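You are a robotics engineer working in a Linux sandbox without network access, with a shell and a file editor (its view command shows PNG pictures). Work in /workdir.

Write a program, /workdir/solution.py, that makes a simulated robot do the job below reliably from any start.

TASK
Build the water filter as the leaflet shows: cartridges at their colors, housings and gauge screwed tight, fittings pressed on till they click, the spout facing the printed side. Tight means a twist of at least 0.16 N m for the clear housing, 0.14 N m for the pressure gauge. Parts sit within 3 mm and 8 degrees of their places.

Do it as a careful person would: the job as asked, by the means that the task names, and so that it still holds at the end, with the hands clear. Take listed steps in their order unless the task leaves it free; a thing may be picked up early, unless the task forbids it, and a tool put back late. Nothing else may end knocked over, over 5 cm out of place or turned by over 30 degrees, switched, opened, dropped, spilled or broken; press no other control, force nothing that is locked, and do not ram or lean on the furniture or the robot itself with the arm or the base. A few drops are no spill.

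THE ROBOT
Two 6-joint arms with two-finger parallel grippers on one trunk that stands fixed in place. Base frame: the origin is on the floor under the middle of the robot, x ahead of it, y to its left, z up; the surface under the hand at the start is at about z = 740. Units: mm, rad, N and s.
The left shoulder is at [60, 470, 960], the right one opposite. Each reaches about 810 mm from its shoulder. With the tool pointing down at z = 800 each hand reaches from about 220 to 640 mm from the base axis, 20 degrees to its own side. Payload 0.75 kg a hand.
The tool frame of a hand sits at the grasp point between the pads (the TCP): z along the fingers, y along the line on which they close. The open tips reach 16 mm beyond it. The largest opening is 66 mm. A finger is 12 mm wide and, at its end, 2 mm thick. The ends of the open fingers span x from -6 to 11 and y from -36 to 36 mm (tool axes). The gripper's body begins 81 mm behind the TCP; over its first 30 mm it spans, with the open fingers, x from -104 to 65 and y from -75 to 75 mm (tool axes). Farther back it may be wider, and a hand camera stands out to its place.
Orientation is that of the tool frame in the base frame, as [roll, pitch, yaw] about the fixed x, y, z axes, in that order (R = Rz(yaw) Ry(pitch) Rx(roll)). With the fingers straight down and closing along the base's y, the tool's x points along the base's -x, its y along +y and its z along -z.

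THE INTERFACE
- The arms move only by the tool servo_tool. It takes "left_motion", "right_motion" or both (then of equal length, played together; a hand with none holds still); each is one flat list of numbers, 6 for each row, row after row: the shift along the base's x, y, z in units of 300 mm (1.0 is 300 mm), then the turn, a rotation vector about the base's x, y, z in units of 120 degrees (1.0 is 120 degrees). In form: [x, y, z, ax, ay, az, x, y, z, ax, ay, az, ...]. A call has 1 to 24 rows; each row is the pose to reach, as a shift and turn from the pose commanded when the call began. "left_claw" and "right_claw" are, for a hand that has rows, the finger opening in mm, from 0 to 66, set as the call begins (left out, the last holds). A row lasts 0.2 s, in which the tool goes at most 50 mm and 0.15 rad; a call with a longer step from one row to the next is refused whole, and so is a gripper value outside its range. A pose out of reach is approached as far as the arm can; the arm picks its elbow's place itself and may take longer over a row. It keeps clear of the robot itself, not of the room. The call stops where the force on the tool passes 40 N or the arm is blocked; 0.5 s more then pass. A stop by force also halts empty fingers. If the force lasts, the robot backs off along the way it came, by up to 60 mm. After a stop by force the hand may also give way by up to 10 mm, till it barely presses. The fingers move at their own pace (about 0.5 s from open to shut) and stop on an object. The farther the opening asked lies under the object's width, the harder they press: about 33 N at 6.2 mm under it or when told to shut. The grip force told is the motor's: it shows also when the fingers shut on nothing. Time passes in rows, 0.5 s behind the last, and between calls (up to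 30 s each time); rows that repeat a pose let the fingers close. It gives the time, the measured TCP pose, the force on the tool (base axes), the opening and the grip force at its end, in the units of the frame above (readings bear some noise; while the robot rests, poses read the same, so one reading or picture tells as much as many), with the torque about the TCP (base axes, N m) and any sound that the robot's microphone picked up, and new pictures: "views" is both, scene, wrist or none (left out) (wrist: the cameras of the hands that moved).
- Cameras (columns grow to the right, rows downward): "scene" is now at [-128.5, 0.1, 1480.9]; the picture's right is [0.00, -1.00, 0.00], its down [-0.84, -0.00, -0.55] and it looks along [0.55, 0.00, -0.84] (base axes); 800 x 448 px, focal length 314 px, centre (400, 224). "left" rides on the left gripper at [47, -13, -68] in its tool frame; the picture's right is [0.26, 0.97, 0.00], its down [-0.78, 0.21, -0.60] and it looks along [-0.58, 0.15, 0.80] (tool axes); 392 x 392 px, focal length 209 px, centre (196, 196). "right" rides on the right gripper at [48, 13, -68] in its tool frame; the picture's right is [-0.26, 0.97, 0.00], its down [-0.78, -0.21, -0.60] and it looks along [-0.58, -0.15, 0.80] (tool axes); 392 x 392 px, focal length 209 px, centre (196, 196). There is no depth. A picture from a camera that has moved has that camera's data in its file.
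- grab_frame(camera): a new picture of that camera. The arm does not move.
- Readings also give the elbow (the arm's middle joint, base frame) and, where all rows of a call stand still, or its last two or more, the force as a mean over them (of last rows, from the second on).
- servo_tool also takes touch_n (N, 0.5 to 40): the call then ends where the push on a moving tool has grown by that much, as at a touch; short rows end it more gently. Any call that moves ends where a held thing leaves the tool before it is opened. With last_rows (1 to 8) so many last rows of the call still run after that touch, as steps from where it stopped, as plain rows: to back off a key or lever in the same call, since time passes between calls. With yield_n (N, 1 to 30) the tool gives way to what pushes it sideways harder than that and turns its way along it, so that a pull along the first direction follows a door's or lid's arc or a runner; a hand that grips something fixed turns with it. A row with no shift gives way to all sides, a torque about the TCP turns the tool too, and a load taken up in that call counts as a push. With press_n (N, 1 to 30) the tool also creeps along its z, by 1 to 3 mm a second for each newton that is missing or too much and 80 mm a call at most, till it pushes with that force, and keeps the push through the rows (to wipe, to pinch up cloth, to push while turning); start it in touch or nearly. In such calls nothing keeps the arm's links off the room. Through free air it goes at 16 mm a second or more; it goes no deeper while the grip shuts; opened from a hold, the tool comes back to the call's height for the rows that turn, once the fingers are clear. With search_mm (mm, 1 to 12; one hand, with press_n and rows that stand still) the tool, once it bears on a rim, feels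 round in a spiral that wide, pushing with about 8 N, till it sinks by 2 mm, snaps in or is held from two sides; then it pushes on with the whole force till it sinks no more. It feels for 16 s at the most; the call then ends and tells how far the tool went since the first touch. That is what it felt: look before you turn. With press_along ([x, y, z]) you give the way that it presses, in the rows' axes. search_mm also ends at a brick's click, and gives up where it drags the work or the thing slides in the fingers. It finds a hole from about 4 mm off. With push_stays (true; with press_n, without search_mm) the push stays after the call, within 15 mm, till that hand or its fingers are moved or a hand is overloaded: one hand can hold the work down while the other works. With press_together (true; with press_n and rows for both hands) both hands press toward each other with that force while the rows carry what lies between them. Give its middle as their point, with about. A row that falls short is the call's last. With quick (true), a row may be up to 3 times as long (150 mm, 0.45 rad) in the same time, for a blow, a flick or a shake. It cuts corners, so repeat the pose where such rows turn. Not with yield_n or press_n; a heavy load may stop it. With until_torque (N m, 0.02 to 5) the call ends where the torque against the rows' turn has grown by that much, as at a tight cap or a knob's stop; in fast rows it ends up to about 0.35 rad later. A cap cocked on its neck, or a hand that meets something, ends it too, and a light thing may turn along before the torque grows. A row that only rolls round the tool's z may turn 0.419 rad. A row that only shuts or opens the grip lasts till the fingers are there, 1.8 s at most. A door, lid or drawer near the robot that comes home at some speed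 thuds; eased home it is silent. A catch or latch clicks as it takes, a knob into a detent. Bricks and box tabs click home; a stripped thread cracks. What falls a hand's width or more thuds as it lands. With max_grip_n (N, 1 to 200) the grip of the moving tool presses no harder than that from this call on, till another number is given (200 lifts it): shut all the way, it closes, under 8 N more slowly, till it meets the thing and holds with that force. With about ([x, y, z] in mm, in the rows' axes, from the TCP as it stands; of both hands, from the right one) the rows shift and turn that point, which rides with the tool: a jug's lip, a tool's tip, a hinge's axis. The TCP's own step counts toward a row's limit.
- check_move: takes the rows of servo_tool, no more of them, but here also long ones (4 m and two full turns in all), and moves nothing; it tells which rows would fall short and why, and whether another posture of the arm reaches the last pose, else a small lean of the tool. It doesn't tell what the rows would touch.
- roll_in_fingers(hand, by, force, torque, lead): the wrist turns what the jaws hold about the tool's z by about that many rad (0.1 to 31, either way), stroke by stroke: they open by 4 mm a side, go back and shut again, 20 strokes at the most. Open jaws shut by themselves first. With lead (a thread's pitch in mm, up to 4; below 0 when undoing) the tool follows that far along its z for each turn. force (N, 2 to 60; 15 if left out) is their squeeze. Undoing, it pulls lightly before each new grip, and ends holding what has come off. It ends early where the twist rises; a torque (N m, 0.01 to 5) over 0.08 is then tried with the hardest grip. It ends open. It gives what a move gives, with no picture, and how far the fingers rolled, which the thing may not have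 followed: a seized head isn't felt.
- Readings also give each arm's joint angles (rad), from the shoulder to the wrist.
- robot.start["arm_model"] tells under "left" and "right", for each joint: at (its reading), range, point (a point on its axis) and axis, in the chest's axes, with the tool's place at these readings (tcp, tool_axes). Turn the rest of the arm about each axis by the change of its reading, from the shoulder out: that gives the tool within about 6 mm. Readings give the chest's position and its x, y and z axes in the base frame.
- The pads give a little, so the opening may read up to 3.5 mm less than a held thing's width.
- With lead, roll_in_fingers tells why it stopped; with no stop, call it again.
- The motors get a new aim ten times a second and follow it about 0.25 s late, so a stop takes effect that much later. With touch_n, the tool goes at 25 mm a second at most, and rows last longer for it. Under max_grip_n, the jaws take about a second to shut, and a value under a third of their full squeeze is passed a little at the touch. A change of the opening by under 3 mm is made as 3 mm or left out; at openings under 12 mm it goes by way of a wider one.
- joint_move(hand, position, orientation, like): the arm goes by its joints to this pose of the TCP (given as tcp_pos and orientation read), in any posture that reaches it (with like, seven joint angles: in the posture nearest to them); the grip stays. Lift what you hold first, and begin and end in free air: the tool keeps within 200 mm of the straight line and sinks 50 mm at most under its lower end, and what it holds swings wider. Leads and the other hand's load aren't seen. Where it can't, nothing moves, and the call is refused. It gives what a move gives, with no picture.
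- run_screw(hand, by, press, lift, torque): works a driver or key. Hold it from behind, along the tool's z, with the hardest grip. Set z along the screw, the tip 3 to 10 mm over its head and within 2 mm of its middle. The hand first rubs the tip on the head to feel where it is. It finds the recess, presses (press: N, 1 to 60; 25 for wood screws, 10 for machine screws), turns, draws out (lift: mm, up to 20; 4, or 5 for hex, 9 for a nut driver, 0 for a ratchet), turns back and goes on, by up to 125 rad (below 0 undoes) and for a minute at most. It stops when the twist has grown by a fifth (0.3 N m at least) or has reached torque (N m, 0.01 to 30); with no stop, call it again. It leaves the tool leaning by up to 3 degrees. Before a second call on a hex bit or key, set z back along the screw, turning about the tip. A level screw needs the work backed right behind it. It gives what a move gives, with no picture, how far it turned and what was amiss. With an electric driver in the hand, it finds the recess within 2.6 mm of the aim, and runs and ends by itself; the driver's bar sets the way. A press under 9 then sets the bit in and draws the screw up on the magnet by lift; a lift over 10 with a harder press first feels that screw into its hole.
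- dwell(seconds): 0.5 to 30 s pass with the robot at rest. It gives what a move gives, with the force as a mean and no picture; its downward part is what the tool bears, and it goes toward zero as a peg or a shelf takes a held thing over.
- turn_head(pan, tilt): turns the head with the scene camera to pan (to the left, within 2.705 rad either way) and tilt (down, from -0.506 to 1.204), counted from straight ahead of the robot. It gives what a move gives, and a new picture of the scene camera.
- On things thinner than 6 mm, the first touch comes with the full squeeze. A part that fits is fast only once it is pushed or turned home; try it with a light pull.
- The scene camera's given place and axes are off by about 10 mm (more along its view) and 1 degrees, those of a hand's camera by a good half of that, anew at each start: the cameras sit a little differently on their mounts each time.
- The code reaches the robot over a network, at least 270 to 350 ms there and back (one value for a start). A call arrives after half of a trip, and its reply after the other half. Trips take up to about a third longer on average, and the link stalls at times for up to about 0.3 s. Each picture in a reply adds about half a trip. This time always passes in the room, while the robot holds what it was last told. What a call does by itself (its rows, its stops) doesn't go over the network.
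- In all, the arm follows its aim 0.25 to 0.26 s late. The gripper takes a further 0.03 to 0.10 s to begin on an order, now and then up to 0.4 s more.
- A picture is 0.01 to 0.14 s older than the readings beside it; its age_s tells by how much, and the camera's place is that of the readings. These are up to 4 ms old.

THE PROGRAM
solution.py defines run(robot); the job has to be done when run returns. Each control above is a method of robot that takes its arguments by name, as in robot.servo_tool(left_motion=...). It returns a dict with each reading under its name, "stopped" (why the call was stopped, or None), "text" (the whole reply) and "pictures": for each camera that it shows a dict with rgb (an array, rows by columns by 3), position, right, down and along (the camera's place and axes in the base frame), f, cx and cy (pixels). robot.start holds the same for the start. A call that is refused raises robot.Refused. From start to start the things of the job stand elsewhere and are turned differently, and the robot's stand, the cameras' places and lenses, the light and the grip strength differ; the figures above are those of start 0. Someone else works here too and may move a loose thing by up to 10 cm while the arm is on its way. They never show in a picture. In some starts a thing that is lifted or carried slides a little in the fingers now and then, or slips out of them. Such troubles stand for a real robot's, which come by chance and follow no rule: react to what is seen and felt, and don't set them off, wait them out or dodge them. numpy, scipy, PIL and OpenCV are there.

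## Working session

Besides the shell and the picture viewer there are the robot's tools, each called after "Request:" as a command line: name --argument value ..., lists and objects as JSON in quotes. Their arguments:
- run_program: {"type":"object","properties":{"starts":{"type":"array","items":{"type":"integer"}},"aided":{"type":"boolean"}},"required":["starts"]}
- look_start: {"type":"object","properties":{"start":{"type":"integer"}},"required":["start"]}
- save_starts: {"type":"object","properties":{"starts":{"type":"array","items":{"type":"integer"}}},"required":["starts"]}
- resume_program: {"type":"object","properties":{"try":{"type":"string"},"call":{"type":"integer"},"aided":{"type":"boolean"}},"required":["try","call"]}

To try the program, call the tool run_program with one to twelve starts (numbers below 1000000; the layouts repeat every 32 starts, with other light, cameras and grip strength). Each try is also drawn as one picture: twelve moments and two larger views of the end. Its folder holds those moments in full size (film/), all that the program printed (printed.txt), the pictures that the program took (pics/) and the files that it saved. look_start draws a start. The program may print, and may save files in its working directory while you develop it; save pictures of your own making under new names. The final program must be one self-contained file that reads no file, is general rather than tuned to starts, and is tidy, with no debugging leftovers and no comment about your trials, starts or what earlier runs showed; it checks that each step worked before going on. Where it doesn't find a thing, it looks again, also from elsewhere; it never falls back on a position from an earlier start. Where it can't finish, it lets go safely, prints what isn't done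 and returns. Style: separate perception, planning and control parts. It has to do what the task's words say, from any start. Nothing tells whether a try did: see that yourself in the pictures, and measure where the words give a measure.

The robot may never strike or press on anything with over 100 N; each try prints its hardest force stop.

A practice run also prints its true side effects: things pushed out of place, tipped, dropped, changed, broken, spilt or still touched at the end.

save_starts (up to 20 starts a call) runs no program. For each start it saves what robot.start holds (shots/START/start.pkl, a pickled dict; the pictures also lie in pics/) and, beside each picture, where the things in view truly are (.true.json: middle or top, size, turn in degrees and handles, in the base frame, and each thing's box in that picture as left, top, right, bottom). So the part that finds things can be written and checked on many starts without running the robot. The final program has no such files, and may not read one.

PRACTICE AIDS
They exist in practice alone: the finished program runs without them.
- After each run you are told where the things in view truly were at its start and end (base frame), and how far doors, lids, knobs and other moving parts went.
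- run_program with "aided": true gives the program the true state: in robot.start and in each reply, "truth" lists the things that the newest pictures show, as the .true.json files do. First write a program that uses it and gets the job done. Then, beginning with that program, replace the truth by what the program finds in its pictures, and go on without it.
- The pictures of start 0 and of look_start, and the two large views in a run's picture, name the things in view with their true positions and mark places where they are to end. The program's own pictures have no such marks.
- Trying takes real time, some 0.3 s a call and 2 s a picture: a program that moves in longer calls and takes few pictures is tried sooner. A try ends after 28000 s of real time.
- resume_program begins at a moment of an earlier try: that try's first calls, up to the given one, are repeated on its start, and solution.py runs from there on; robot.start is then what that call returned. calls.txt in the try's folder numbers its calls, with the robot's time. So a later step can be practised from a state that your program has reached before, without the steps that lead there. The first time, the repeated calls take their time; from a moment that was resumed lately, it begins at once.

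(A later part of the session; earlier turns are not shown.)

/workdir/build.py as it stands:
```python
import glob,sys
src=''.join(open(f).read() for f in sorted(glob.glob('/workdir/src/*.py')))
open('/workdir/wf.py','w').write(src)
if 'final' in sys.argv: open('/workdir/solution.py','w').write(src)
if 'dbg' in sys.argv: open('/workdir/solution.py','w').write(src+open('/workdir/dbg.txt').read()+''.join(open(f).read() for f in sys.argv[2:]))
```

```bash
cd /workdir; cat src/30_space.py src/32_planner.py
```

```text
# ======================================================================================== planning

HOVER = 40.0
BODY_POINTS = surface_points(HAND_BODY, 20)
APPROACH_POINTS = surface_points(HAND_BODY + [solid.moved(pose(z=-HOVER)) for solid in HAND_BODY], 22)
ROBOT_BULK = [(box((-300, 190), (-700, 700), (765, 838), 'mask'), np.eye(4))] + [
    (drum(105, -130, 60, 'mask'), SHOULDER[hand]) for hand in HANDS]


@cache
def finger_points(opening):
    tips, roots = finger_solids(opening)[:2], finger_solids(opening)[2:]
    return np.vstack([tips[0].vertices[:4], tips[1].vertices[:4], surface_points(tips, 8), surface_points(roots, 16)])


class Relief:
    """Height map of everything that the hands must keep off."""
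    CELL, CORNER, SHAPE = 2.0, np.array([-100.0, -950.0]), (650, 950)

    def __init__(self, pieces):
        self.heights = np.zeros(self.SHAPE, np.float32)
        self._grown = {}
        for solid, T in [*pieces, *ROBOT_BULK]:
            cells = self.cells(carry(T, solid.vertices))
            low = cells.min(0)
            inside = np.zeros(cells.max(0) - low + 1, np.uint8)
            cv2.fillConvexPoly(inside, cv2.convexHull((cells - low)[:, ::-1].astype(np.int32)), 1)
            cells = np.argwhere(inside) + low
            planes = solid.planes @ inverse(T)
            roofs = planes[planes[:, 2] > 0.25]
            tops = (-(roofs[:, 3] + (cells * self.CELL + self.CORNER) @ roofs[:, :2].T) / roofs[:, 2]).min(1)
            np.maximum.at(self.heights, tuple(cells.T), tops)

    def cells(self, points):
        return np.rint((points[..., :2] - self.CORNER) / self.CELL).astype(np.int32).clip(0, np.subtract(self.SHAPE, 1))

    def grown(self, margin):
        if margin not in self._grown:
            disc = cv2.getStructuringElement(cv2.MORPH_ELLIPSE, (2 * int(margin / self.CELL) + 1,) * 2)
            self._grown[margin] = cv2.dilate(self.heights, disc) + min(margin, 25)
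        return self._grown[margin]

    def clear(self, points, margin, floor=0.0):
        """Whether all points (last but one axis) keep the margin from things, and `floor` from the table."""
        cells = self.cells(points)
        return (points[..., 2] > np.maximum(self.grown(margin)[cells[..., 0], cells[..., 1]], TABLE_Z + floor)).all(-1)

    def room(self, T, opening):
        """For each tool pose: 0 if the hand would touch on its way in, 1 if it just fits, up to 3 if it has plenty of room."""
        grades = np.zeros(len(T), int)
        for first in range(0, len(T), 500):
            batch = T[first:first + 500].astype(np.float32)
            fingers, body = carry(batch, finger_points(round(opening))), carry(batch, APPROACH_POINTS)
            fits = self.clear(fingers, 2.5, 1.2) & self.clear(body, 8, 6)
            grades[first:first + 500] = fits * (1 + self.clear(fingers, 8) * 1 + self.clear(body, 22, 14))
        return grades


def posture_cost(q):
    """How poorly the arm works in these postures; infinite beyond its limits and near its singular ones."""
    shoulder, elbow, wrist = q[..., 1], q[..., 2], q[..., 4]
    usable = ((q > JOINT_LOW + 0.1) & (q < JOINT_HIGH - (0.1, 0.025, 0.35, 0.1, 0.1, 0.1))).all(-1) & (elbow > 0.48) & (wrist > 0.33)
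    cost = (3 * (0.95 - elbow).clip(0) ** 2 + 2 * (0.7 - wrist).clip(0) ** 2 + (wrist - 1.7).clip(0)
            + 15 * (shoulder - 1.1).clip(0) + 0.2 * q[..., 3] ** 2 + 0.02 * q[..., 5] ** 2)
    return np.where(usable, cost, np.inf)


def lean(T):
    """The angle between the fingers and straight down."""
    return np.arccos((-T[..., 2, 2]).clip(-1, 1))


@dataclass(eq=False)
class Grasp:
    """A way to hold a part: the tool's pose in the part's frame, and whether it serves to put the part in place."""
    tool: np.ndarray
    width: float
    opening: float
    force: float
    final: bool


def spares_hand(kind, tool):
    """Whether the part stays clear of the hand's body when the tool is at this pose in the part's frame."""
    points = np.c_[carry(inverse(tool), kind.skin), np.ones(len(kind.skin))]
    return all((points @ solid.planes.T).max(1).min() > 5 for solid in HAND_BODY)


def pinches(kind, site, width, tilts, final=(-20, 45), floor=None, force=200.0, spare=8.0):
    """Grasps that close along the y axis of `site` and tilt about it. `floor` is a surface under the fingertips."""
    grasps = []
    for tilt in tilts:
        reach = 5.4 * np.cos(tilt * DEG) + 4.9 * abs(np.sin(tilt * DEG))
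        rise = 0 if floor is None else max(0, floor + 1.8 + reach - site[2, 3])
        tool = site @ pose(z=rise) @ rot_y(np.pi - tilt * DEG) @ pose(*-PAD)
        if spares_hand(kind, tool):
            grasps.append(Grasp(tool, width, min(width + 2 * spare, MAX_OPENING), force,
                                final is not None and final[0] <= tilt <= final[1]))
    return grasps


@cache
def grasps_of(kind):
    upright, any_tilt, sides = (-50, -45, -40, -35, *range(-30, 61, 10)), range(-130, 131, 10), (0, np.pi)
    if kind is SEAL:
        return pinches(kind, pose(z=5), 30, upright, floor=0, force=5)
    if kind is CAP:
        return pinches(kind, pose(z=13), 22, upright, floor=9)
    if kind is HOUSING:
        return (pinches(kind, pose(z=119), 57.6, any_tilt, (-5, 25))
                + [grasp for z in (92, 62, 32, 9) for grasp in pinches(kind, pose(z=z), 56.5, any_tilt, None)])
    if kind is BASE:
        return [grasp for post in POSTS for turn in np.arange(0, 360, 15) * DEG
                for grasp in pinches(kind, pose(*post, 35) @ rot_z(turn), 46, range(0, 51, 10), floor=PLATE_TOP + 1.5)]
    if kind is ELBOW:
        return [grasp for side in sides for grasp in
                pinches(kind, pose(z=20.7) @ rot_z(side), 21.2, upright)
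                + pinches(kind, pose(z=14.8) @ rot_z(side + 9 * DEG) @ rot_x(np.pi / 2), 29.7, range(0, 360, 15), None)
                + pinches(kind, pose(z=14.8) @ rot_z(side - 9 * DEG) @ rot_x(np.pi / 2), 29.7, range(0, 360, 15), None)
                + [grasp for roll in (-9 * DEG, 9 * DEG) for grasp in
                   pinches(kind, rot_z(roll) @ pose(8.6, 0, 20.7) @ rot_z(side + np.pi / 2), 38.4, any_tilt, None)]]
    if kind is SPOUT:
        tilts = [sign * tilt for sign in (-1, 1) for tilt in (45, 50, 55, 70, 85, 100, 115)]
        return [grasp for turn in range(0, 360, 15) for grasp in
                pinches(kind, pose(z=16) @ rot_z(turn * DEG), 34, tilts if turn % 180 in (75, 90, 105) else (45, 50), (40, 55), spare=11)]
    height = {GAUGE: 26, RED_CAP: 12, KNOB: 14}.get(kind, 72)
    return pinches(kind, pose(z=height), 2 * kind.radius, upright if len(kind.rests) == 1 else any_tilt)


@cache
def pushes_of(kind):
    """Tool poses (part's frame) to push a fitting down with the fingertips, and the opening to come in with.

    On the spout's hub the fingers close round the tube, so that they can't slide off.
    """
    top, opening, ahead = (HUB_TOP + 4, 24.0, 4.0) if kind is SPOUT else (kind.height, 0.0, 0.0)
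    tools = [pose(z=top) @ rot_z(turn * DEG) @ pose(ahead) @ rot_y(np.pi - tilt * DEG) @ pose(*-FINGERTIP) @ pose(4.9 * (tilt > 0))
             for turn in range(0, 360, 15) for tilt in (0, 10, 20, 30, 45, 50, 55)]
    return np.array([tool for tool in tools if spares_hand(kind, tool)]), opening


MOST_WRIST_BEND = 2.12


@dataclass
class Move:
    """One pick and place. `turn` picks one of the part's poses that are alike; `rest` is None if it goes on the base."""
    hand: str
    grasp: Grasp
    turn: np.ndarray
    target: np.ndarray
    rest: int
    cost: float


@dataclass
class Clearing:
    """An area that a part is to be put out of, marked by pieces, and the pose that the base is going to have."""
    pieces: list
    base: np.ndarray


def built(base, places):
    """The pieces of a base at this pose that carries the parts of these places."""
    return [(solid, base) for solid in BASE.solids] + [
        (solid, base @ place.mount(place.lodge)) for place in places for solid in place.kind.solids]


class Planner:
    """Chooses hands, grasps, resting spots and ways. `restlessness` blurs the costs, so that what failed is not repeated."""
    REGRASP_COST = 2.5

    def __init__(self, world):
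        self.world, self.calibration = world, world.calibration
        self.dice, self.restlessness = np.random.default_rng(0), 0.0

    def relief(self, *without):
        return Relief(self.world.pieces(without))

    def pose_costs(self, hand, T, opening, relief, rise=25.0, lean_weight=1.0):
        """The cost of working with the tool at each pose, which is entered from `rise` above."""
        flat = T.reshape(-1, 4, 4)
        costs = np.where(lean(flat) < 95 * DEG, lean_weight * (lean(flat) / 0.8) ** 2 + (flat[:, 2, 1] / 0.4) ** 2, np.inf)
        for height, back in ((0, 0), (rise, 0), (4, HOVER)):
            alive = np.flatnonzero(np.isfinite(costs))
            costs[alive] += posture_cost(self.calibration.joints(hand, raised(backed(flat[alive], back), height))) / 3
        alive = np.flatnonzero(np.isfinite(costs))
        costs[alive] += np.array([np.inf, 1.2, 0.5, 0])[relief.room(flat[alive], opening)]
        costs += self.restlessness * (self.dice.random() + self.dice.random(len(costs)))
        return costs.reshape(T.shape[:-2])

    def grasp_costs(self, kind, poses, relief, **options):
        """Costs for part poses of any shape, with two more axes: hand and grasp."""
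        return np.stack([np.stack([self.pose_costs(hand, poses @ grasp.tool, grasp.opening, relief, **options)
                                   for grasp in grasps_of(kind)], -1) for hand in HANDS], -2)

    def free_spots(self, kind, rest, relief):
        """Spots on the table with room for a part, spread out and at all turns, and the cost of their crowding."""
        outline = carry(kind.rests[rest], kind.vertices).astype(np.float32)
        outline = outline[ConvexHull(outline[:, :2]).vertices]
        outline = np.linspace(outline, np.roll(outline, 1, 0), 4, endpoint=False).reshape(-1, 3)
        outline = outline[np.unique(np.round(outline[:, :2] / 15), axis=0, return_index=True)[1]]
        grid = np.array(list(product(np.arange(250, 680, 15.0), np.arange(-600, 601, 15.0))))
        gaps = cv2.distanceTransform((relief.heights == 0).astype(np.uint8), cv2.DIST_L2, 5) * relief.CELL
        spots, rooms = [], []
        for yaw in np.linspace(0, 2 * np.pi, 1 if rest == 0 and kind.round else 18, endpoint=False):
            points = carry(on_table(*grid.T, yaw), np.vstack([outline, outline / 2]))
            room = gaps[tuple(np.moveaxis(relief.cells(points), -1, 0))].min(1) * self.world.lies_on_table(points, 30).all(1)
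            while room.max() > 22:
                x, y = grid[room.argmax()]
                spots.append(on_table(x, y, yaw))
                rooms.append(room.max())
                room[length(grid - (x, y)) < 0.25 * abs(y) + 35] = 0
        return np.reshape(spots, (-1, 4, 4)), (1 - np.array(rooms) / 70).clip(0)

    def resting_costs(self, kind, rest, relief):
        """Poses to put a part down in (spot, alike) and the costs of holding it there."""
        spots, crowding = self.free_spots(kind, rest, relief)
        states = kind.alike(spots @ kind.rests[rest], 24 if rest == 0 else 4)
        wobble = 8.0 * (kind is SPOUT and rest == 0)
        return states, self.grasp_costs(kind, states, relief) + crowding.reshape(-1, 1, 1, 1) + wobble

    def transfer(self, thing, place, postures, clearing=None):
        """The first move of the cheapest way to get a part to its place, by way of the table where that is better.

        With a clearing, that move has to end on the table, outside of it.
        """
        kind, grasps, around = thing.kind, grasps_of(thing.kind), self.relief(thing)
        turns = kind.alike(np.eye(4))
        picks = self.grasp_costs(kind, thing.pose @ turns, around)
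        if np.isinf(picks).all():
            return None
        for h, hand in enumerate(HANDS):
            q = self.calibration.joints(hand, thing.pose @ turns[:, None] @ np.array([grasp.tool for grasp in grasps]))
            picks[:, h] += 0.05 * np.nan_to_num(np.abs(q - postures[hand])[..., 3:].sum(-1))
        seats = kind.alike((clearing.base if clearing else self.world.base.pose) @ place.mount(place.release))
        inserts = self.grasp_costs(kind, seats, Relief([]) if clearing else around, lean_weight=4.0,
                                   rise=place.entry - place.release + 20)
        inserts[..., [not grasp.final for grasp in grasps]] = np.inf
        onward, tables = inserts.min(0), []
        options = [] if clearing else [(onward, seats[inserts.argmin(0)], None)]
        relief = Relief(self.world.pieces([thing]) + clearing.pieces) if clearing else around
        for rest in range(len(kind.rests)):
            if options and min((picks.min(0) + ends).min() for ends, _, _ in options) < (9 if rest else self.REGRASP_COST):
                break
            tables.append(self.resting_costs(kind, rest, relief))
            for table_rest, (states, costs) in [*enumerate(tables)] * 3:
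                if len(states):
                    worth = (costs + onward).min((1, 2, 3), keepdims=True).clip(0, 30 if clearing else np.inf)
                    puts = (costs + worth + self.REGRASP_COST).reshape(-1, *onward.shape)
                    options.append((puts.min(0), states.reshape(-1, 4, 4)[puts.argmin(0)], table_rest))
                    onward = np.minimum(onward, puts.min(0))
        totals = picks.min(0) + np.reshape([ends for ends, _, _ in options], (-1, *onward.shape))
        for k, h, g in np.argwhere(np.isfinite(totals))[np.argsort(totals[np.isfinite(totals)])[:20]]:
            _, targets, rest = options[k]
            hand, tool, turn = HANDS[h], grasps[g].tool, turns[picks[:, h, g].argmin()]
            over = raised(targets[h, g], 20 if rest is not None else place.entry - place.release + 15)
            if self.route(hand, *self.calibration.joints(hand, np.array([thing.pose @ turn, over]) @ tool), around,
                          grasps[g].width, carry(inverse(tool), kind.skin)) is not None:
                return Move(hand, grasps[g], turn, targets[h, g], rest, totals[k, h, g])
        return None

    def refuge(self, hand, start, thing, held, opening):
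        """Where a hand can put down the part that it holds: its pose there and its rest; None if nowhere."""
        kind, relief, options = thing.kind, self.relief(thing), []
        for rest, resting in enumerate(kind.rests):
            spots, crowding = self.free_spots(kind, rest, relief)
            states = kind.alike(spots @ resting)
            costs = self.pose_costs(hand, states @ inverse(held), opening, relief) + crowding[:, None]
            options += [(costs[k], states[k], rest) for k in zip(*np.nonzero(np.isfinite(costs)))]
        for _, target, rest in sorted(options, key=lambda item: item[0])[:20]:
            goal = self.calibration.joints(hand, raised(target, 20) @ inverse(held))
            if self.route(hand, start, goal, relief, opening, carry(held, kind.skin)) is not None:
                return target, rest
        return None

    def can_take(self, thing, relief):
        return np.isfinite(self.grasp_costs(thing.kind, thing.kind.alike(thing.pose), relief)).any()

    def hemmed_in(self, base, places):
        """The loose parts that the base, standing at this pose, would keep the hands from when their turn comes."""
        last = {place.kind: k for k, place in enumerate(places)}
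        return [thing for thing in self.world.loose() if length(thing.pose[:2, 3] - base[:2, 3]) < 380
                and not self.can_take(thing, Relief(self.world.leaflet.pieces + built(base, places[:last[thing.kind]])))]

    def obstacle(self, thing):
        """A loose part whose removal would let a hand get at the thing, or help to; None if there is none."""
        near = sorted((other for other in self.world.loose() if other is not thing),
                      key=lambda other: length(other.pose[:2, 3] - thing.pose[:2, 3]))[:6]
        for count in range(1, len(near) + 1):
            if self.can_take(thing, self.relief(thing, *near[:count])):
                return near[count - 1]
        return None

    def best_pose(self, poses, opening, relief, hands=HANDS, **options):
        """The hand and the tool pose that suit best, or None."""
        costs = np.array([self.pose_costs(hand, poses, opening, relief, **options) for hand in hands])
        h, k = np.unravel_index(costs.argmin(), costs.shape)
        return (hands[h], poses[k]) if np.isfinite(costs[h, k]) else None

    def screwing(self, head, opening, relief):
        """The hand, and the range of its last joint, to turn a part whose head is at this point (tool straight down)."""
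        best = (0, None)
        for hand in HANDS:
            q = np.tile(self.calibration.joints(hand, pose(*head) @ rot_y(np.pi)), (31, 1))
            q[:, 5] = np.linspace(-150, 150, 31) * DEG
            if np.isfinite(posture_cost(q[15])):
                free = relief.room(self.calibration.tool(hand, q), opening) > 0
                edges = np.flatnonzero(np.diff(np.r_[0, free, 0])).reshape(-1, 2)
                for first, end in edges[np.diff(edges)[:, 0] > 6]:
                    best = max(best, (end - first + 10 / (1 + posture_cost(q[15])), (hand, q[first, 5], q[end - 1, 5])),
                               key=lambda item: item[0])
        return best[1]

    # ---- ways

    def lifted(self, hand, q, height, radius):
        """Postures from q straight up by `height`, drawn in where the arm would get too stretched, then to `radius`."""
        T, shoulder = self.calibration.tool(hand, q), self.calibration.shoulder(hand)[:3, 3]
        wrist = T[:3, 3] - HAND_LENGTH * T[:3, 2] - shoulder
        rises = np.r_[np.arange(12, min(height, 40), 12), np.arange(45, height, 30), height]
        radii = np.minimum(length(wrist[:2]), np.sqrt(max(597, length(wrist)) ** 2 - (wrist[2] + rises) ** 2))
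        rises, radii = np.r_[rises, height], np.r_[radii, min(radii[-1], radius)]
        shifts = np.outer(radii / length(wrist[:2]) - 1, wrist[:2])
        way = np.vstack([q, self.calibration.joints(hand, pose(*shifts.T, rises) @ T)])
        way[:, 4] = way[:, 4].clip(None, max(q[4], MOST_WRIST_BEND))
        return way

    def route(self, hand, start, goal, relief, opening, load=None):
        """Postures that lead from start to goal over all things; `load` are points of a held part (tool frame)."""
        points = np.vstack([finger_points(round(opening)), BODY_POINTS] + ([] if load is None else [load]))
        lowest = [carry(self.calibration.tool(hand, q), points)[:, 2].min() for q in (start, goal)]
        far = length(forward(start)[:2, 3] - forward(goal)[:2, 3]) > 150
        heights = np.roll(np.arange(30, 280, 30), -3 * far)
        for margin, radius, cruise in product((25, 12), (600, 430, 300), TABLE_Z + heights):
            up, down = (self.lifted(hand, q, max(cruise - z, 0), radius) for q, z in zip((start, goal), lowest))
            across = np.linspace(up[-1], down[-1], 30)
            if not ((across > JOINT_LOW) & (across < JOINT_HIGH)).all() or np.vstack([up, down])[:, 4].min() < 0.25:
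                continue
            ends = np.vstack([part for way in (up, down) for part in (np.linspace(way[-2], way[-1], 8), way[way[:, 4] == MOST_WRIST_BEND])])
            if (relief.clear(carry(self.calibration.tool(hand, across), points), margin, margin).all()
                    and relief.clear(carry(self.calibration.tool(hand, ends), points), margin / 2).all()):
                way = np.vstack([up, up[-1:], down[-1:], down[::-1]])
                return way[np.r_[True, length(np.diff(way, axis=0)) > 1e-4]][1:]
        return None

    def lookout(self, hand, work, thing):
        """A posture near the working pose from which the hand's camera sees the thing well, from above."""
        best, mount, relief = (-np.inf, None), self.calibration.mount(hand), self.relief()
        points = carry(thing.pose, thing.kind.skin)
        for swing, back, rise in product((0, 25, 50), (55, 90, 130), (0, 25, 50, 90)):
            T = raised(backed(work @ rot_y(-swing * DEG), back), rise)
            q = self.calibration.joints(hand, T)
            seen, sight = carry(inverse(T @ mount), points), points.mean(0) - (T @ mount)[:3, 3]
            above = carry(T, finger_points(MAX_OPENING))[:, 2].min() > points[:, 2].max() + 12
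            if above and np.isfinite(posture_cost(q)) and relief.room(T[None], MAX_OPENING)[0] > 1:
                score = (np.mean((np.abs(seen[:, :2]) < 0.85 * seen[:, 2:]).all(1)) - (back + rise + swing) / 600
                         + min(-sight[2] / length(sight), 0.85) + self.restlessness * self.dice.random() / 2)
                best = max(best, (score, q), key=lambda item: item[0])
        return best[1]

    def viewpoints(self, hand, point, relief, distances=(260, 420), count=1200):
        """Safe postures, high over the table, from which the hand's camera looks at a point."""
        dice, mount = np.random.default_rng(1), self.calibration.mount(hand)
        offset = point - SHOULDER[hand][:3, 3]
        T = (rot_z(np.arctan2(offset[1], offset[0]) + dice.uniform(-1, 1, count))
             @ rot_y(np.pi - dice.uniform(0, 0.9, count)) @ rot_z(dice.uniform(-2.8, 2.8, count)))
        sight = carry(T @ mount, (0, 0.22, 1)) - (T @ mount)[:, :3, 3]
        T = pose(*(point - sight * dice.uniform(*distances, (count, 1)) - (T @ mount)[:, :3, 3]).T) @ T
        q = self.calibration.joints(hand, T)
        points = carry(T, np.vstack([finger_points(MAX_OPENING), BODY_POINTS])[::3])
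        return q[(posture_cost(q) < 1.5) & (sight[:, 2] < -0.65) & relief.clear(points, 40, 165)]

    def overlook(self, point, distances=(260, 420)):
        """The hand and the posture that look down on a point most steeply, or None."""
        relief = self.relief()
        views = [(self.calibration.camera(hand, q)[2, 2] + length(SHOULDER[hand][:3, 3] - point) / 1000
                  + self.restlessness * self.dice.random() / 2, hand, q)
                 for hand in HANDS for q in self.viewpoints(hand, point, relief, distances)]
        return min(views, key=lambda item: item[0])[1:] if views else None

    def glances(self, point):
        """For each hand some posture from which it sees a point close by."""
        relief = self.relief()
        views = [(hand, self.viewpoints(hand, point, relief, (170, 260))) for hand in HANDS]
        return [(hand, self.dice.choice(postures)) for hand, postures in views if len(postures)]

    def calibration_postures(self, hand, relief, count):
        """Views of the base that together tell most about the arm's errors."""
        candidates = self.viewpoints(hand, carry(self.calibration.base, (0, 0, PLATE_TOP)), relief)[:120]
        weights = [self.calibration.sensitivity(lambda: self.calibration.camera(hand, q)) / np.repeat((0.5, 0.003), 3)[:, None]
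                   for q in candidates]
        covariance, chosen = np.diag(Calibration.PRIOR ** 2), []
        for _ in range(min(count, len(candidates))):
            k = np.argmax([np.linalg.det(np.eye(6) + A @ covariance @ A.T) for A in weights])
            A = weights[k]
            covariance = covariance - covariance @ A.T @ np.linalg.solve(np.eye(6) + A @ covariance @ A.T, A @ covariance)
            chosen.append(candidates[k])
        return sorted(chosen, key=lambda q: q[5])

    # ---- where the base should stand

    def base_costs(self, bases, places):
        """How hard the open steps would be with the base at each of these poses."""
        total = np.zeros(len(bases))
        for place in places:
            at = carry(bases, (*place.xy, 0))
            total += ((290 - at[:, 0]).clip(0) / 20) ** 2
            total += ((110 - np.abs(carry(inverse(self.world.leaflet.pose), at)[:, 0])).clip(0) / 40) ** 2
            if place.kind is SPOUT:
                tools = [grasp.tool for grasp in grasps_of(SPOUT) if grasp.final and grasp.tool[1, 2] < -0.7]
                poses, relief = bases[:, None] @ place.mount(place.release) @ tools, Relief(self.world.leaflet.pieces)
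                total += 2 * np.min([self.pose_costs(hand, poses, 56, relief, 40, 0) for hand in HANDS], (0, 2)).clip(0, 25)
                continue
            sources = [thing.pose[:2, 3] for thing in self.world.loose(place.kind)]
            upright = 520 if place.kind is HOUSING else 545
            limit = upright + {HOUSING: 42, GAUGE: 25}.get(place.kind, 130)
            costs = []
            for hand in HANDS:
                shoulder = SHOULDER[hand][:2, 3]
                reach = length(at[:, :2] - shoulder)
                relay = np.mean([np.clip((length(source - shoulder) - 580) / 60, 0, 2.5) for source in sources] or [0])
                costs.append(((reach - upright + 15).clip(0) / 60) ** 2 + relay * (1 if len(place.kind.rests) == 1 else 0.4)
                             + (reach > limit) * (15 + (reach - limit) / 10))
            total += np.min(costs, 0)
        corners = carry(bases, [(x, y, 0) for x in (-150, 150) for y in (-68, 68)])
        return np.where((self.world.lies_on_table(corners, 12) & (corners[..., 0] > 215)).all(1), total, 1e4)

    def base_drags(self, places):
        """Ways to drag the base to a better place: (poses on the way, parts that are in the way), best first."""
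        base, shifts = self.calibration.base, np.arange(-260, 261, 20.0)
        steps = np.array(list(product(shifts, shifts, np.arange(-120, 121, 10) * DEG)))
        pivot = carry(base, (*POSTS[1], 0))

        def dragged(step):
            return pose(*pivot) @ pose(step[..., 0], step[..., 1]) @ rot_z(step[..., 2]) @ pose(*-pivot) @ base

        gains = min(self.base_costs(base[None], places)[0], 300) - self.base_costs(dragged(steps), places) - (
            3 + length(steps[:, :2]) / 100 + 1.5 * np.abs(steps[:, 2]))
        things = self.world.loose() + [self.world.leaflet]
        skins = [carry(thing.pose, thing.kind.skin) for thing in things]
        skins = [skin[skin[:, 2] < skin[:, 2].min() + 80][:, :3] for skin in skins]
        skins = [skin[np.unique(np.round(skin[:, :2] / 10), axis=0, return_index=True)[1]] for skin in skins]
        firsts = np.cumsum([0] + [len(skin) for skin in skins[:-1]])
        points = np.vstack(skins)
        needed = np.minimum(base_gaps(base[None], points)[0] - 3, 18)
        ranked = []
        for k in np.argsort(-gains)[:2500]:
            if gains[k] <= max([0] + sorted(item[0] for item in ranked)[-40:-39]):
                break
            way = dragged(steps[k] * np.linspace(0, 1, 9)[:, None])
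            hit = np.add.reduceat((base_gaps(way, points) < needed).any(0), firsts) > 0
            blockers = [thing for thing, flag in zip(things, hit) if flag]
            if not hit[-1] and gains[k] > 3 * len(blockers):
                ranked.append((gains[k] - 3 * len(blockers), way, blockers))
        return [item[1:] for item in sorted(ranked, key=lambda item: -item[0])[:40]]

    def base_grasp(self, way, without):
        """The hand and grasp to drag the base along these poses, or None."""
        grasps = grasps_of(BASE)
        tools = np.array([grasp.tool for grasp in grasps])
        here, around = self.relief(*without), self.relief(self.world.base, *without)
        costs = np.array([self.pose_costs(hand, way[0] @ tools, MAX_OPENING, here) for hand in HANDS])
        costs += np.abs(carry(tools, PAD)[:, 0]) / 40
        for h, hand in enumerate(HANDS):
            alive = np.flatnonzero(np.isfinite(costs[h]))
            poses = way[::2, None] @ tools[alive]
            costs[h, alive] += self.pose_costs(hand, poses, MAX_OPENING, around).mean(0)
            costs[h, alive[(np.abs(np.diff(self.calibration.joints(hand, poses), axis=0)) > 1).any((0, 2))]] = np.inf
        h, g = np.unravel_index(costs.argmin(), costs.shape)
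        return (HANDS[h], grasps[g]) if np.isfinite(costs[h, g]) else None


def base_gaps(bases, points):
    """Distances of points from the base plate, for each of its poses."""
    beyond = np.abs(carry(inverse(bases), points)[..., :2]) - (150, 68)
    return length(beyond.clip(0)) + beyond.max(-1).clip(None, 0)
```

```bash
cd /workdir; cat src/20_view.py; cat hs.py; python3 build.py; python3 -m pyflakes wf.py 2>&1 | head
```

```text
# ====================================================================================== perception

# Each material's colour next to that of the table: mean and deviation of (log brightness, red - blue, green excess).
MATERIALS = {
    'wood': ((-0.05, 0.0, 0.0), (0.25, 0.07, 0.025)),
    'white': ((0.70, -0.44, 0.01), (0.22, 0.08, 0.03)),
    'grey': ((0.20, -0.52, 0.0), (0.28, 0.08, 0.03)),
    'black': ((-0.72, -0.34, 0.0), (0.30, 0.12, 0.04)),
    'blue': ((-0.05, -1.35, -0.04), (0.25, 0.25, 0.06)),
    'red': ((-0.35, 0.55, -0.40), (0.35, 0.18, 0.09)),
    'green': ((-0.25, -0.73, 0.48), (0.33, 0.17, 0.11)),
    'orange': ((0.10, 0.65, 0.05), (0.30, 0.22, 0.05)),
    'brass': ((-0.15, 0.50, 0.22), (0.40, 0.25, 0.08)),
    'gleam': ((0.30, -0.32, 0.02), (0.35, 0.12, 0.03)),
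    'mirror': ((0.25, -0.30, 0.02), (0.40, 0.13, 0.03)),
    'clear': ((0.20, -0.36, 0.01), (0.20, 0.09, 0.03)),
}
GLARING = ('white', 'gleam', 'mirror')
COLOUR_AXES = np.array([[1 / 3, 1, -0.5], [1 / 3, 0, 1], [1 / 3, -1, -0.5]], np.float32)
EDGE_WEIGHTS = np.array([0.7, 0.8, 0.9], np.float32)
NEAR_PLANE = 10.0


def colour_of(rgb):
    return np.log(np.asarray(rgb, np.float32) + 12) @ COLOUR_AXES


@dataclass
class Fit:
    """A pose found from an outline, its covariance (own axes), and how much of the outline was really there."""
    pose: np.ndarray
    covariance: np.ndarray
    share: float
    points: int


class View:
    """One picture. `locate` gives its camera's pose; `screens` are (solid, pose) pairs of the robot that may show."""

    def __init__(self, picture, locate, screens):
        self.image = cv2.GaussianBlur(np.asarray(picture['rgb'], np.float32), (0, 0), 0.6)
        self.size = np.array(self.image.shape[1::-1])
        self.focal, self.centre = picture['f'], np.array([picture['cx'], picture['cy']]) - 0.5
        self.locate, self.camera = locate, locate()
        self._screens = [(solid, self.local(T)) for solid, T in screens]
        self.wood = None
        self.cover = np.ones(self.image.shape[:2], np.float32)
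        self._likeness = {}

    @property
    def screens(self):
        return [(solid, self.camera @ T) for solid, T in self._screens]

    def local(self, T):
        return inverse(self.camera) @ T

    def project(self, local_points):
        return local_points[..., :2] / np.maximum(local_points[..., 2:], 1e-6) * self.focal + self.centre

    def pixel(self, points):
        return self.project(carry(inverse(self.camera), points))

    def rays(self, pixels):
        return np.concatenate([(pixels - self.centre) / self.focal, np.ones(pixels.shape[:-1] + (1,))], -1)

    def on_plane(self, pixels, z):
        rays = self.rays(np.asarray(pixels, float)) @ self.camera[:3, :3].T
        return self.camera[:3, 3] + rays * ((z - self.camera[2, 3]) / np.minimum(rays[..., 2:], -1e-3))

    def contains(self, pixels, border=0):
        return ((pixels >= border) & (pixels <= self.size - 1 - border)).all(-1)

    def contour(self, solid, local_pose):
        """The corners of a solid's silhouette in order: in the camera's frame and in pixels."""
        points = carry(local_pose, solid.vertices)
        front = points[:, 2] >= NEAR_PLANE
        if not front.any():
            return None
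        if not front.all():
            a, b = points[front][:, None], points[~front][None]
            cuts = a + (b - a) * (a[..., 2:] - NEAR_PLANE) / (a[..., 2:] - b[..., 2:])
            points = np.vstack([points[front], cuts.reshape(-1, 3)])
        pixels = self.project(points)
        order = cv2.convexHull(pixels.astype(np.float32), returnPoints=False)[:, 0]
        return points[order], pixels[order]

    # ---- regions: which pixels look like a material, and where a shape matches them

    def paint(self, canvas, solid, local_pose, value, shrink=1, corner=(0, 0)):
        contour = self.contour(solid, local_pose)
        if contour is not None:
            pixels = (contour[1] + 0.5) / shrink - 0.5 - corner
            cv2.fillConvexPoly(canvas, (pixels.clip(-3e4, 3e4) * 16).round().astype(np.int32), value, shift=4)

    def mask(self, pieces, margin=0):
        canvas = np.zeros(self.cover.shape, np.uint8)
        for solid, T in pieces:
            self.paint(canvas, solid, self.local(T), 1)
        return cv2.dilate(canvas, np.ones((2 * margin + 1,) * 2, np.uint8)) > 0

    def ignore(self, mask):
        self.restore(self.cover * ~mask)

    def restore(self, cover):
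        self.cover = cover
        self._likeness = {key: value for key, value in self._likeness.items() if key[1] is None}

    @cached_property
    def colours(self):
        return colour_of(self.image)

    def density(self, material):
        mean, deviation = np.array(MATERIALS[material], np.float32)
        off = (self.colours - self.wood - mean) / deviation
        if material in GLARING:
            off[..., 0] = np.minimum(off[..., 0], 0.5)
        return (1 + (off ** 2).sum(-1) / 12) ** -7.5

    def likeness(self, material, shrink=None):
        """How surely each pixel shows the material; when shrunk, ignored pixels count as nothing."""
        key = material, shrink
        if key not in self._likeness:
            if key == ('any', None):
                self._likeness[key] = np.ones_like(self.cover)
            elif shrink is None:
                own = self.density(material)
                self._likeness[key] = own / (own + (material != 'wood') * self.density('wood') + 0.02)
            else:
                self._likeness[key] = cv2.resize(self.likeness(material) * self.cover, None, fx=1 / shrink,
                                                 fy=1 / shrink, interpolation=cv2.INTER_AREA)
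        return self._likeness[key]

    def match(self, solids, T, reach):
        """Slides the shape by up to `reach` pixels; gives the best score (1 is perfect) and the pixel shift."""
        local = self.local(T)
        corners = carry(local, np.vstack([solid.vertices for solid in solids]))
        pixels = self.project(corners).clip(-60, self.size + 60)
        extent = np.ptp(pixels, axis=0)
        if corners[:, 2].min() < NEAR_PLANE or extent.min() < 1:
            return -1.0, np.zeros(2)
        shrink = 2 ** int(np.clip(np.log2(np.sqrt(extent.prod()) / 28), 0, 3))
        corner = np.floor(pixels.min(0) / shrink).astype(int) - 4
        width, height = (extent / shrink).astype(int) + 10
        materials = sorted({solid.material for solid in solids})
        labels = np.zeros((2 * height, 2 * width), np.uint8)
        centres = carry(T, np.array([solid.vertices.mean(0) for solid in solids]))
        for k in np.lexsort((-length(centres - self.camera[:3, 3]), np.round(centres[:, 2] / 3))):
            self.paint(labels, solids[k], local, materials.index(solids[k].material) + 1, shrink / 2, 2 * corner)
        steps = int(reach / shrink) + 1
        window = (int(width + 2 * steps), int(height + 2 * steps))
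        shift = np.array([[1, 0, steps - corner[0]], [0, 1, steps - corner[1]]], float)

        def correlate(image, template):
            small = cv2.resize(4 * template.astype(np.float32), (width, height), interpolation=cv2.INTER_AREA)
            return cv2.matchTemplate(cv2.warpAffine(image, shift, window, flags=cv2.INTER_NEAREST), small, cv2.TM_CCORR)

        scores, whole = 0.0, np.zeros(labels.shape)
        for k, material in enumerate(materials, 1):
            inside = (labels == k).astype(np.uint8)
            if material != 'mask' and inside.any():
                around = cv2.dilate(inside, np.ones((11, 11), np.uint8)) * (labels == 0)
                weight = np.sqrt(inside.sum())
                scores += correlate(self.likeness(material, shrink),
                                    inside / weight - around * weight / max(around.sum(), 5 * weight))
                whole += inside / weight
        if not whole.any():
            return -1.0, np.zeros(2)
        scores /= 0.2 * whole.sum() + 0.8 * np.maximum(correlate(self.likeness('any', shrink), whole), 0.4 * whole.sum())
        _, best, _, place = cv2.minMaxLoc(scores)
        return best, (np.array(place) - steps) * shrink

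    def slide(self, kind, rest, spot, reach):
        """Best match of a thing resting near `spot`: its score and its spot."""
        score, shift = self.match(kind.look(rest), spot @ kind.rests[rest], reach)
        middle = carry(spot @ kind.rests[rest], (0, 0, kind.height / 2))
        return score, pose(*(self.on_plane(self.pixel(middle) + shift, middle[2]) - middle)) @ spot

    def search(self, kind, centre, radius, yaws=None, allowed=lambda point: True):
        """The best places for a thing on the table within `radius` of `centre`: (score, rest, spot)."""
        gap = 0.17 * length(self.camera[:3, 3] - (*centre, TABLE_Z))
        steps = np.arange(-round(radius / gap), round(radius / gap) + 1) * gap
        points = np.array([(centre[0] + dx, centre[1] + dy, TABLE_Z) for dx, dy in product(steps, steps)
                           if np.hypot(dx, dy) <= radius + gap / 2])
        evidence = cv2.dilate(sum(cv2.blur(self.likeness(material, 1), (3, 3)) for material in
                                  {solid.material for solid in kind.solids} - {'mask'}), np.ones((65, 65), np.uint8))
        found = []
        for point, pixel in zip(points, self.pixel(points)):
            if self.contains(pixel, -25) and evidence[tuple(pixel.clip(0, self.size - 1).astype(int)[::-1])] > 0.4:
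                reach = self.focal * min(radius, 0.6 * gap) / length(self.camera[:3, 3] - point)
                for rest in range(len(kind.rests)):
                    for yaw in kind.yaws(kind.rests[rest]) if yaws is None else yaws:
                        found.append((*self.slide(kind, rest, on_table(*point[:2], yaw), reach), rest))
        found.sort(key=lambda item: -item[0])
        best = []
        for _, spot, rest in found:
            crowd = sum(length(spot[:2, 3] - other[:2, 3]) < 20 for _, _, other in best)
            if crowd < 4 and len(best) < 24 and length(spot[:2, 3] - centre) < radius + 15 and allowed(spot[:3, 3]):
                score, spot = self.slide(kind, rest, spot, 3)
                best.append((score, rest, spot))
        return sorted(best, key=lambda item: -item[0])

    # ---- edges: the exact pose of a shape from its outline

    def first_hits(self, pieces, pixels):
        """For each pixel the index of the nearest of the pieces (solid, local pose), or -1."""
        rays = self.rays(pixels)
        depth, index = np.full(len(rays), np.inf), np.full(len(rays), -1)
        for k, (solid, T) in enumerate(pieces):
            points = carry(T, solid.vertices)
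            flat = points[:, :2] / np.maximum(points[:, 2:], 1e-3)
            near = np.flatnonzero(((rays[:, :2] >= flat.min(0)) & (rays[:, :2] <= flat.max(0))).all(1))
            if len(near):
                normals = solid.planes[:, :3] @ T[:3, :3].T
                slope = rays[near] @ normals.T + 1e-12
                crossing = (normals @ T[:3, 3] - solid.planes[:, 3]) / slope
                entry = np.where(slope < 0, crossing, 0).max(1)
                hit = (entry < np.where(slope > 0, crossing, np.inf).min(1)) & (entry < depth[near])
                depth[near[hit]], index[near[hit]] = entry[hit], k
        return index

    @staticmethod
    def is_opaque(solid, local_pose):
        """A clear tube mirrors when it is seen at a grazing angle."""
        if solid.material != 'clear':
            return True
        sight, axis = carry(local_pose, solid.vertices.mean(0)), local_pose[:3, :3] @ solid.axis
        return abs(sight @ axis) > 0.8 * length(sight)

    def outline(self, solids, T, others):
        """Visible outline points: in the thing's frame, in pixels, their normals and the colour step across them.

        At the edge of a mirror the step is not known beforehand (NaN).
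        """
        local = self.local(T)
        pieces = [(solid, local) for solid in solids if self.is_opaque(solid, local)]
        samples = [(np.zeros(0, int), np.zeros((0, 3)), np.zeros((0, 2)), np.zeros((0, 2)))]
        for k, (solid, _) in enumerate(pieces):
            contour = self.contour(solid, local) if solid.sharp else None
            if contour is None:
                continue
            corners, pixels = contour
            sides = np.roll(pixels, -1, 0) - pixels
            lengths = length(sides) + 1e-9
            ends = np.cumsum(lengths)
            along = np.arange(1.2, ends[-1], 2.5)
            i = np.searchsorted(ends, along)
            share = (1 - (ends[i] - along) / lengths[i])[:, None]
            a, b = corners[i], np.roll(corners, -1, 0)[i]
            points = ((1 - share) * a / a[:, 2:] + share * b / b[:, 2:]) / ((1 - share) / a[:, 2:] + share / b[:, 2:])
            sample = (np.full(len(i), k), points, pixels[i] + share * sides[i], sides[i, ::-1] * (1, -1) / lengths[i, None])
            samples.append([column[self.contains(sample[2], 4)] for column in sample])
        owner, points, pixels, normals = map(np.concatenate, zip(*samples))
        pieces += [(solid, self.local(place)) for solid, place in others if self.is_opaque(solid, self.local(place))]
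        hits = self.first_hits(pieces, np.vstack([pixels + normals * step for step in (-2, -0.7, 0.7, 3)])).reshape(4, -1)
        names = np.array([solid.material for solid, _ in pieces] + ['white' if solids[0].material == 'wood' else 'wood'])
        names = np.where(names == 'clear', 'mirror', names)
        colours = np.array([MATERIALS.get(name, MATERIALS['wood'])[0] for name in names]) * EDGE_WEIGHTS
        step = colours[hits[2]] - colours[hits[1]]
        mirror = (names[hits[1]] == 'mirror') & (names[hits[2]] != 'mirror')
        good = ((hits[1] == owner) & ((length(step) > 0.15) | mirror) & (names[hits[2]] == names[hits[3]])
                & (names[hits] != 'mask').all(0))
        step[mirror] = np.nan
        return carry(inverse(local), points[good]), pixels[good], normals[good], step[good]

    def edge_offsets(self, pixels, normals, steps, reach):
        """How far along each normal the expected colour step really lies, and how clear it is."""
        offsets = np.arange(-reach - 2, reach + 2.01, 0.5)
        grid = pixels[:, None] + normals[:, None] * offsets[:, None]
        grids = [(grid + side * (normals[:, ::-1] * (-1, 1))[:, None]).astype(np.float32) for side in (-1, 0, 1)]
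        rgb = sum(cv2.remap(self.image, g[..., 0], g[..., 1], cv2.INTER_LINEAR, borderMode=cv2.BORDER_REPLICATE)
                  for g in grids) / 3
        colours = colour_of(rgb) * EDGE_WEIGHTS
        change, offsets = colours[:, 4:] - colours[:, :-4], offsets[2:-2]
        size = np.nan_to_num(length(steps), nan=0.45)[:, None]
        wanted = np.where(np.isnan(steps[:, :1]), length(change), np.einsum('nsc,nc->ns', change, steps / size))
        clarity = (wanted - 0.5 * np.sqrt(np.maximum((change ** 2).sum(2) - wanted ** 2, 0))) / size
        peak = (wanted[:, 1:-1] >= wanted[:, 2:]) & (wanted[:, 1:-1] > wanted[:, :-2])
        merit = peak * clarity[:, 1:-1].clip(0, 0.5) * np.exp(-0.8 * (offsets[1:-1] / reach) ** 2)
        rows, best = np.arange(len(pixels)), merit.argmax(1) + 1
        around = rgb[rows[:, None], best[:, None] + np.arange(-1, 6)]
        rise = np.diff(np.einsum('nsc,nc->ns', around, around[:, -1] - around[:, 0])).clip(0) ** 2 + 1e-6
        return (offsets[best] + rise @ np.arange(-1.25, 1.3, 0.5) / rise.sum(1),
                ((clarity[rows, best] * (merit[rows, best - 1] > 0) - 0.06) / 0.2).clip(0, 1))

    def fit(self, solids, expected, covariance, others=(), start=None, reaches=(8, 5, 3, 2.5), tries=1, enough=0.88):
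        """Fits the outline of the solids, given the expected pose and its covariance in the thing's own axes.

        While too little of the outline is met, it starts anew from a jittered pose.
        """
        best, dice = None, np.random.default_rng(0)
        start = expected if start is None else start
        jitter = np.linalg.inv(np.linalg.inv(covariance) + np.linalg.inv(spread(6, 4)))
        for attempt in range(tries):
            offset = dice.multivariate_normal(np.zeros(6), jitter) * (attempt > 0)
            fit = self.converge(solids, expected, covariance, others, start @ twist(offset), reaches)
            if best is None or fit.share > best.share:
                best = fit
            if best.share >= enough:
                break
        return best

    def converge(self, solids, expected, covariance, others, T, reaches):
        prior = np.linalg.inv(covariance)
        for reach in reaches:
            points, pixels, normals, steps = self.outline(solids, T, others)
            if len(points) < 6:
                return Fit(expected, covariance, 0.0, 0)
            offsets, clarity = self.edge_offsets(pixels, normals, steps, reach)
            local = self.local(T)
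            seen = carry(local, points)
            pull = (self.focal / seen[:, 2:] * np.c_[normals, -(normals * seen[:, :2]).sum(1) / seen[:, 2]]) @ local[:3, :3]
            J, error, move = np.c_[pull, np.cross(points, pull)], between(expected, T), np.zeros(6)
            for scale in np.geomspace(reach, max(reach / 5, 0.6), 6):
                weights = clarity / (1 + ((offsets - J @ move) / scale) ** 2) ** 2 / max(scale, 1) ** 2
                information = J.T @ (J * weights[:, None]) + prior
                move = np.linalg.solve(information, J.T @ (weights * offsets) - prior @ error)
            T = T @ twist(move)
        good = (np.abs(offsets - J @ move) < 1) & (clarity > 0.2)
        return Fit(T, np.linalg.inv(information), good.mean(), int(good.sum()))
import re,glob,sys,numpy as np
for f in sorted(glob.glob('/workdir/runs/%s_start*/t.txt'%sys.argv[1])):
    L=open(f).read().split('\n'); n=0; first=False
    for l in L:
        if l.startswith('  pick'): n+=1; first=True; pk=l
        if l.startswith('    held') and first:
            first=False
            m=re.findall(r'\[([^\]]*)\]',l)
            if not m: print(f[14:26],l.strip(),pk[pk.index('lean'):][:12]); continue
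            d=np.array(m[0].split(),float)
            if np.abs(d[:3]).max()>3.5 or np.abs(d[3:]).max()>5: print(f[14:26],l.strip()[:130],pk[pk.index('lean'):][:12])
    print(f,n,'picks')
python3.13: No module named pyflakes
```

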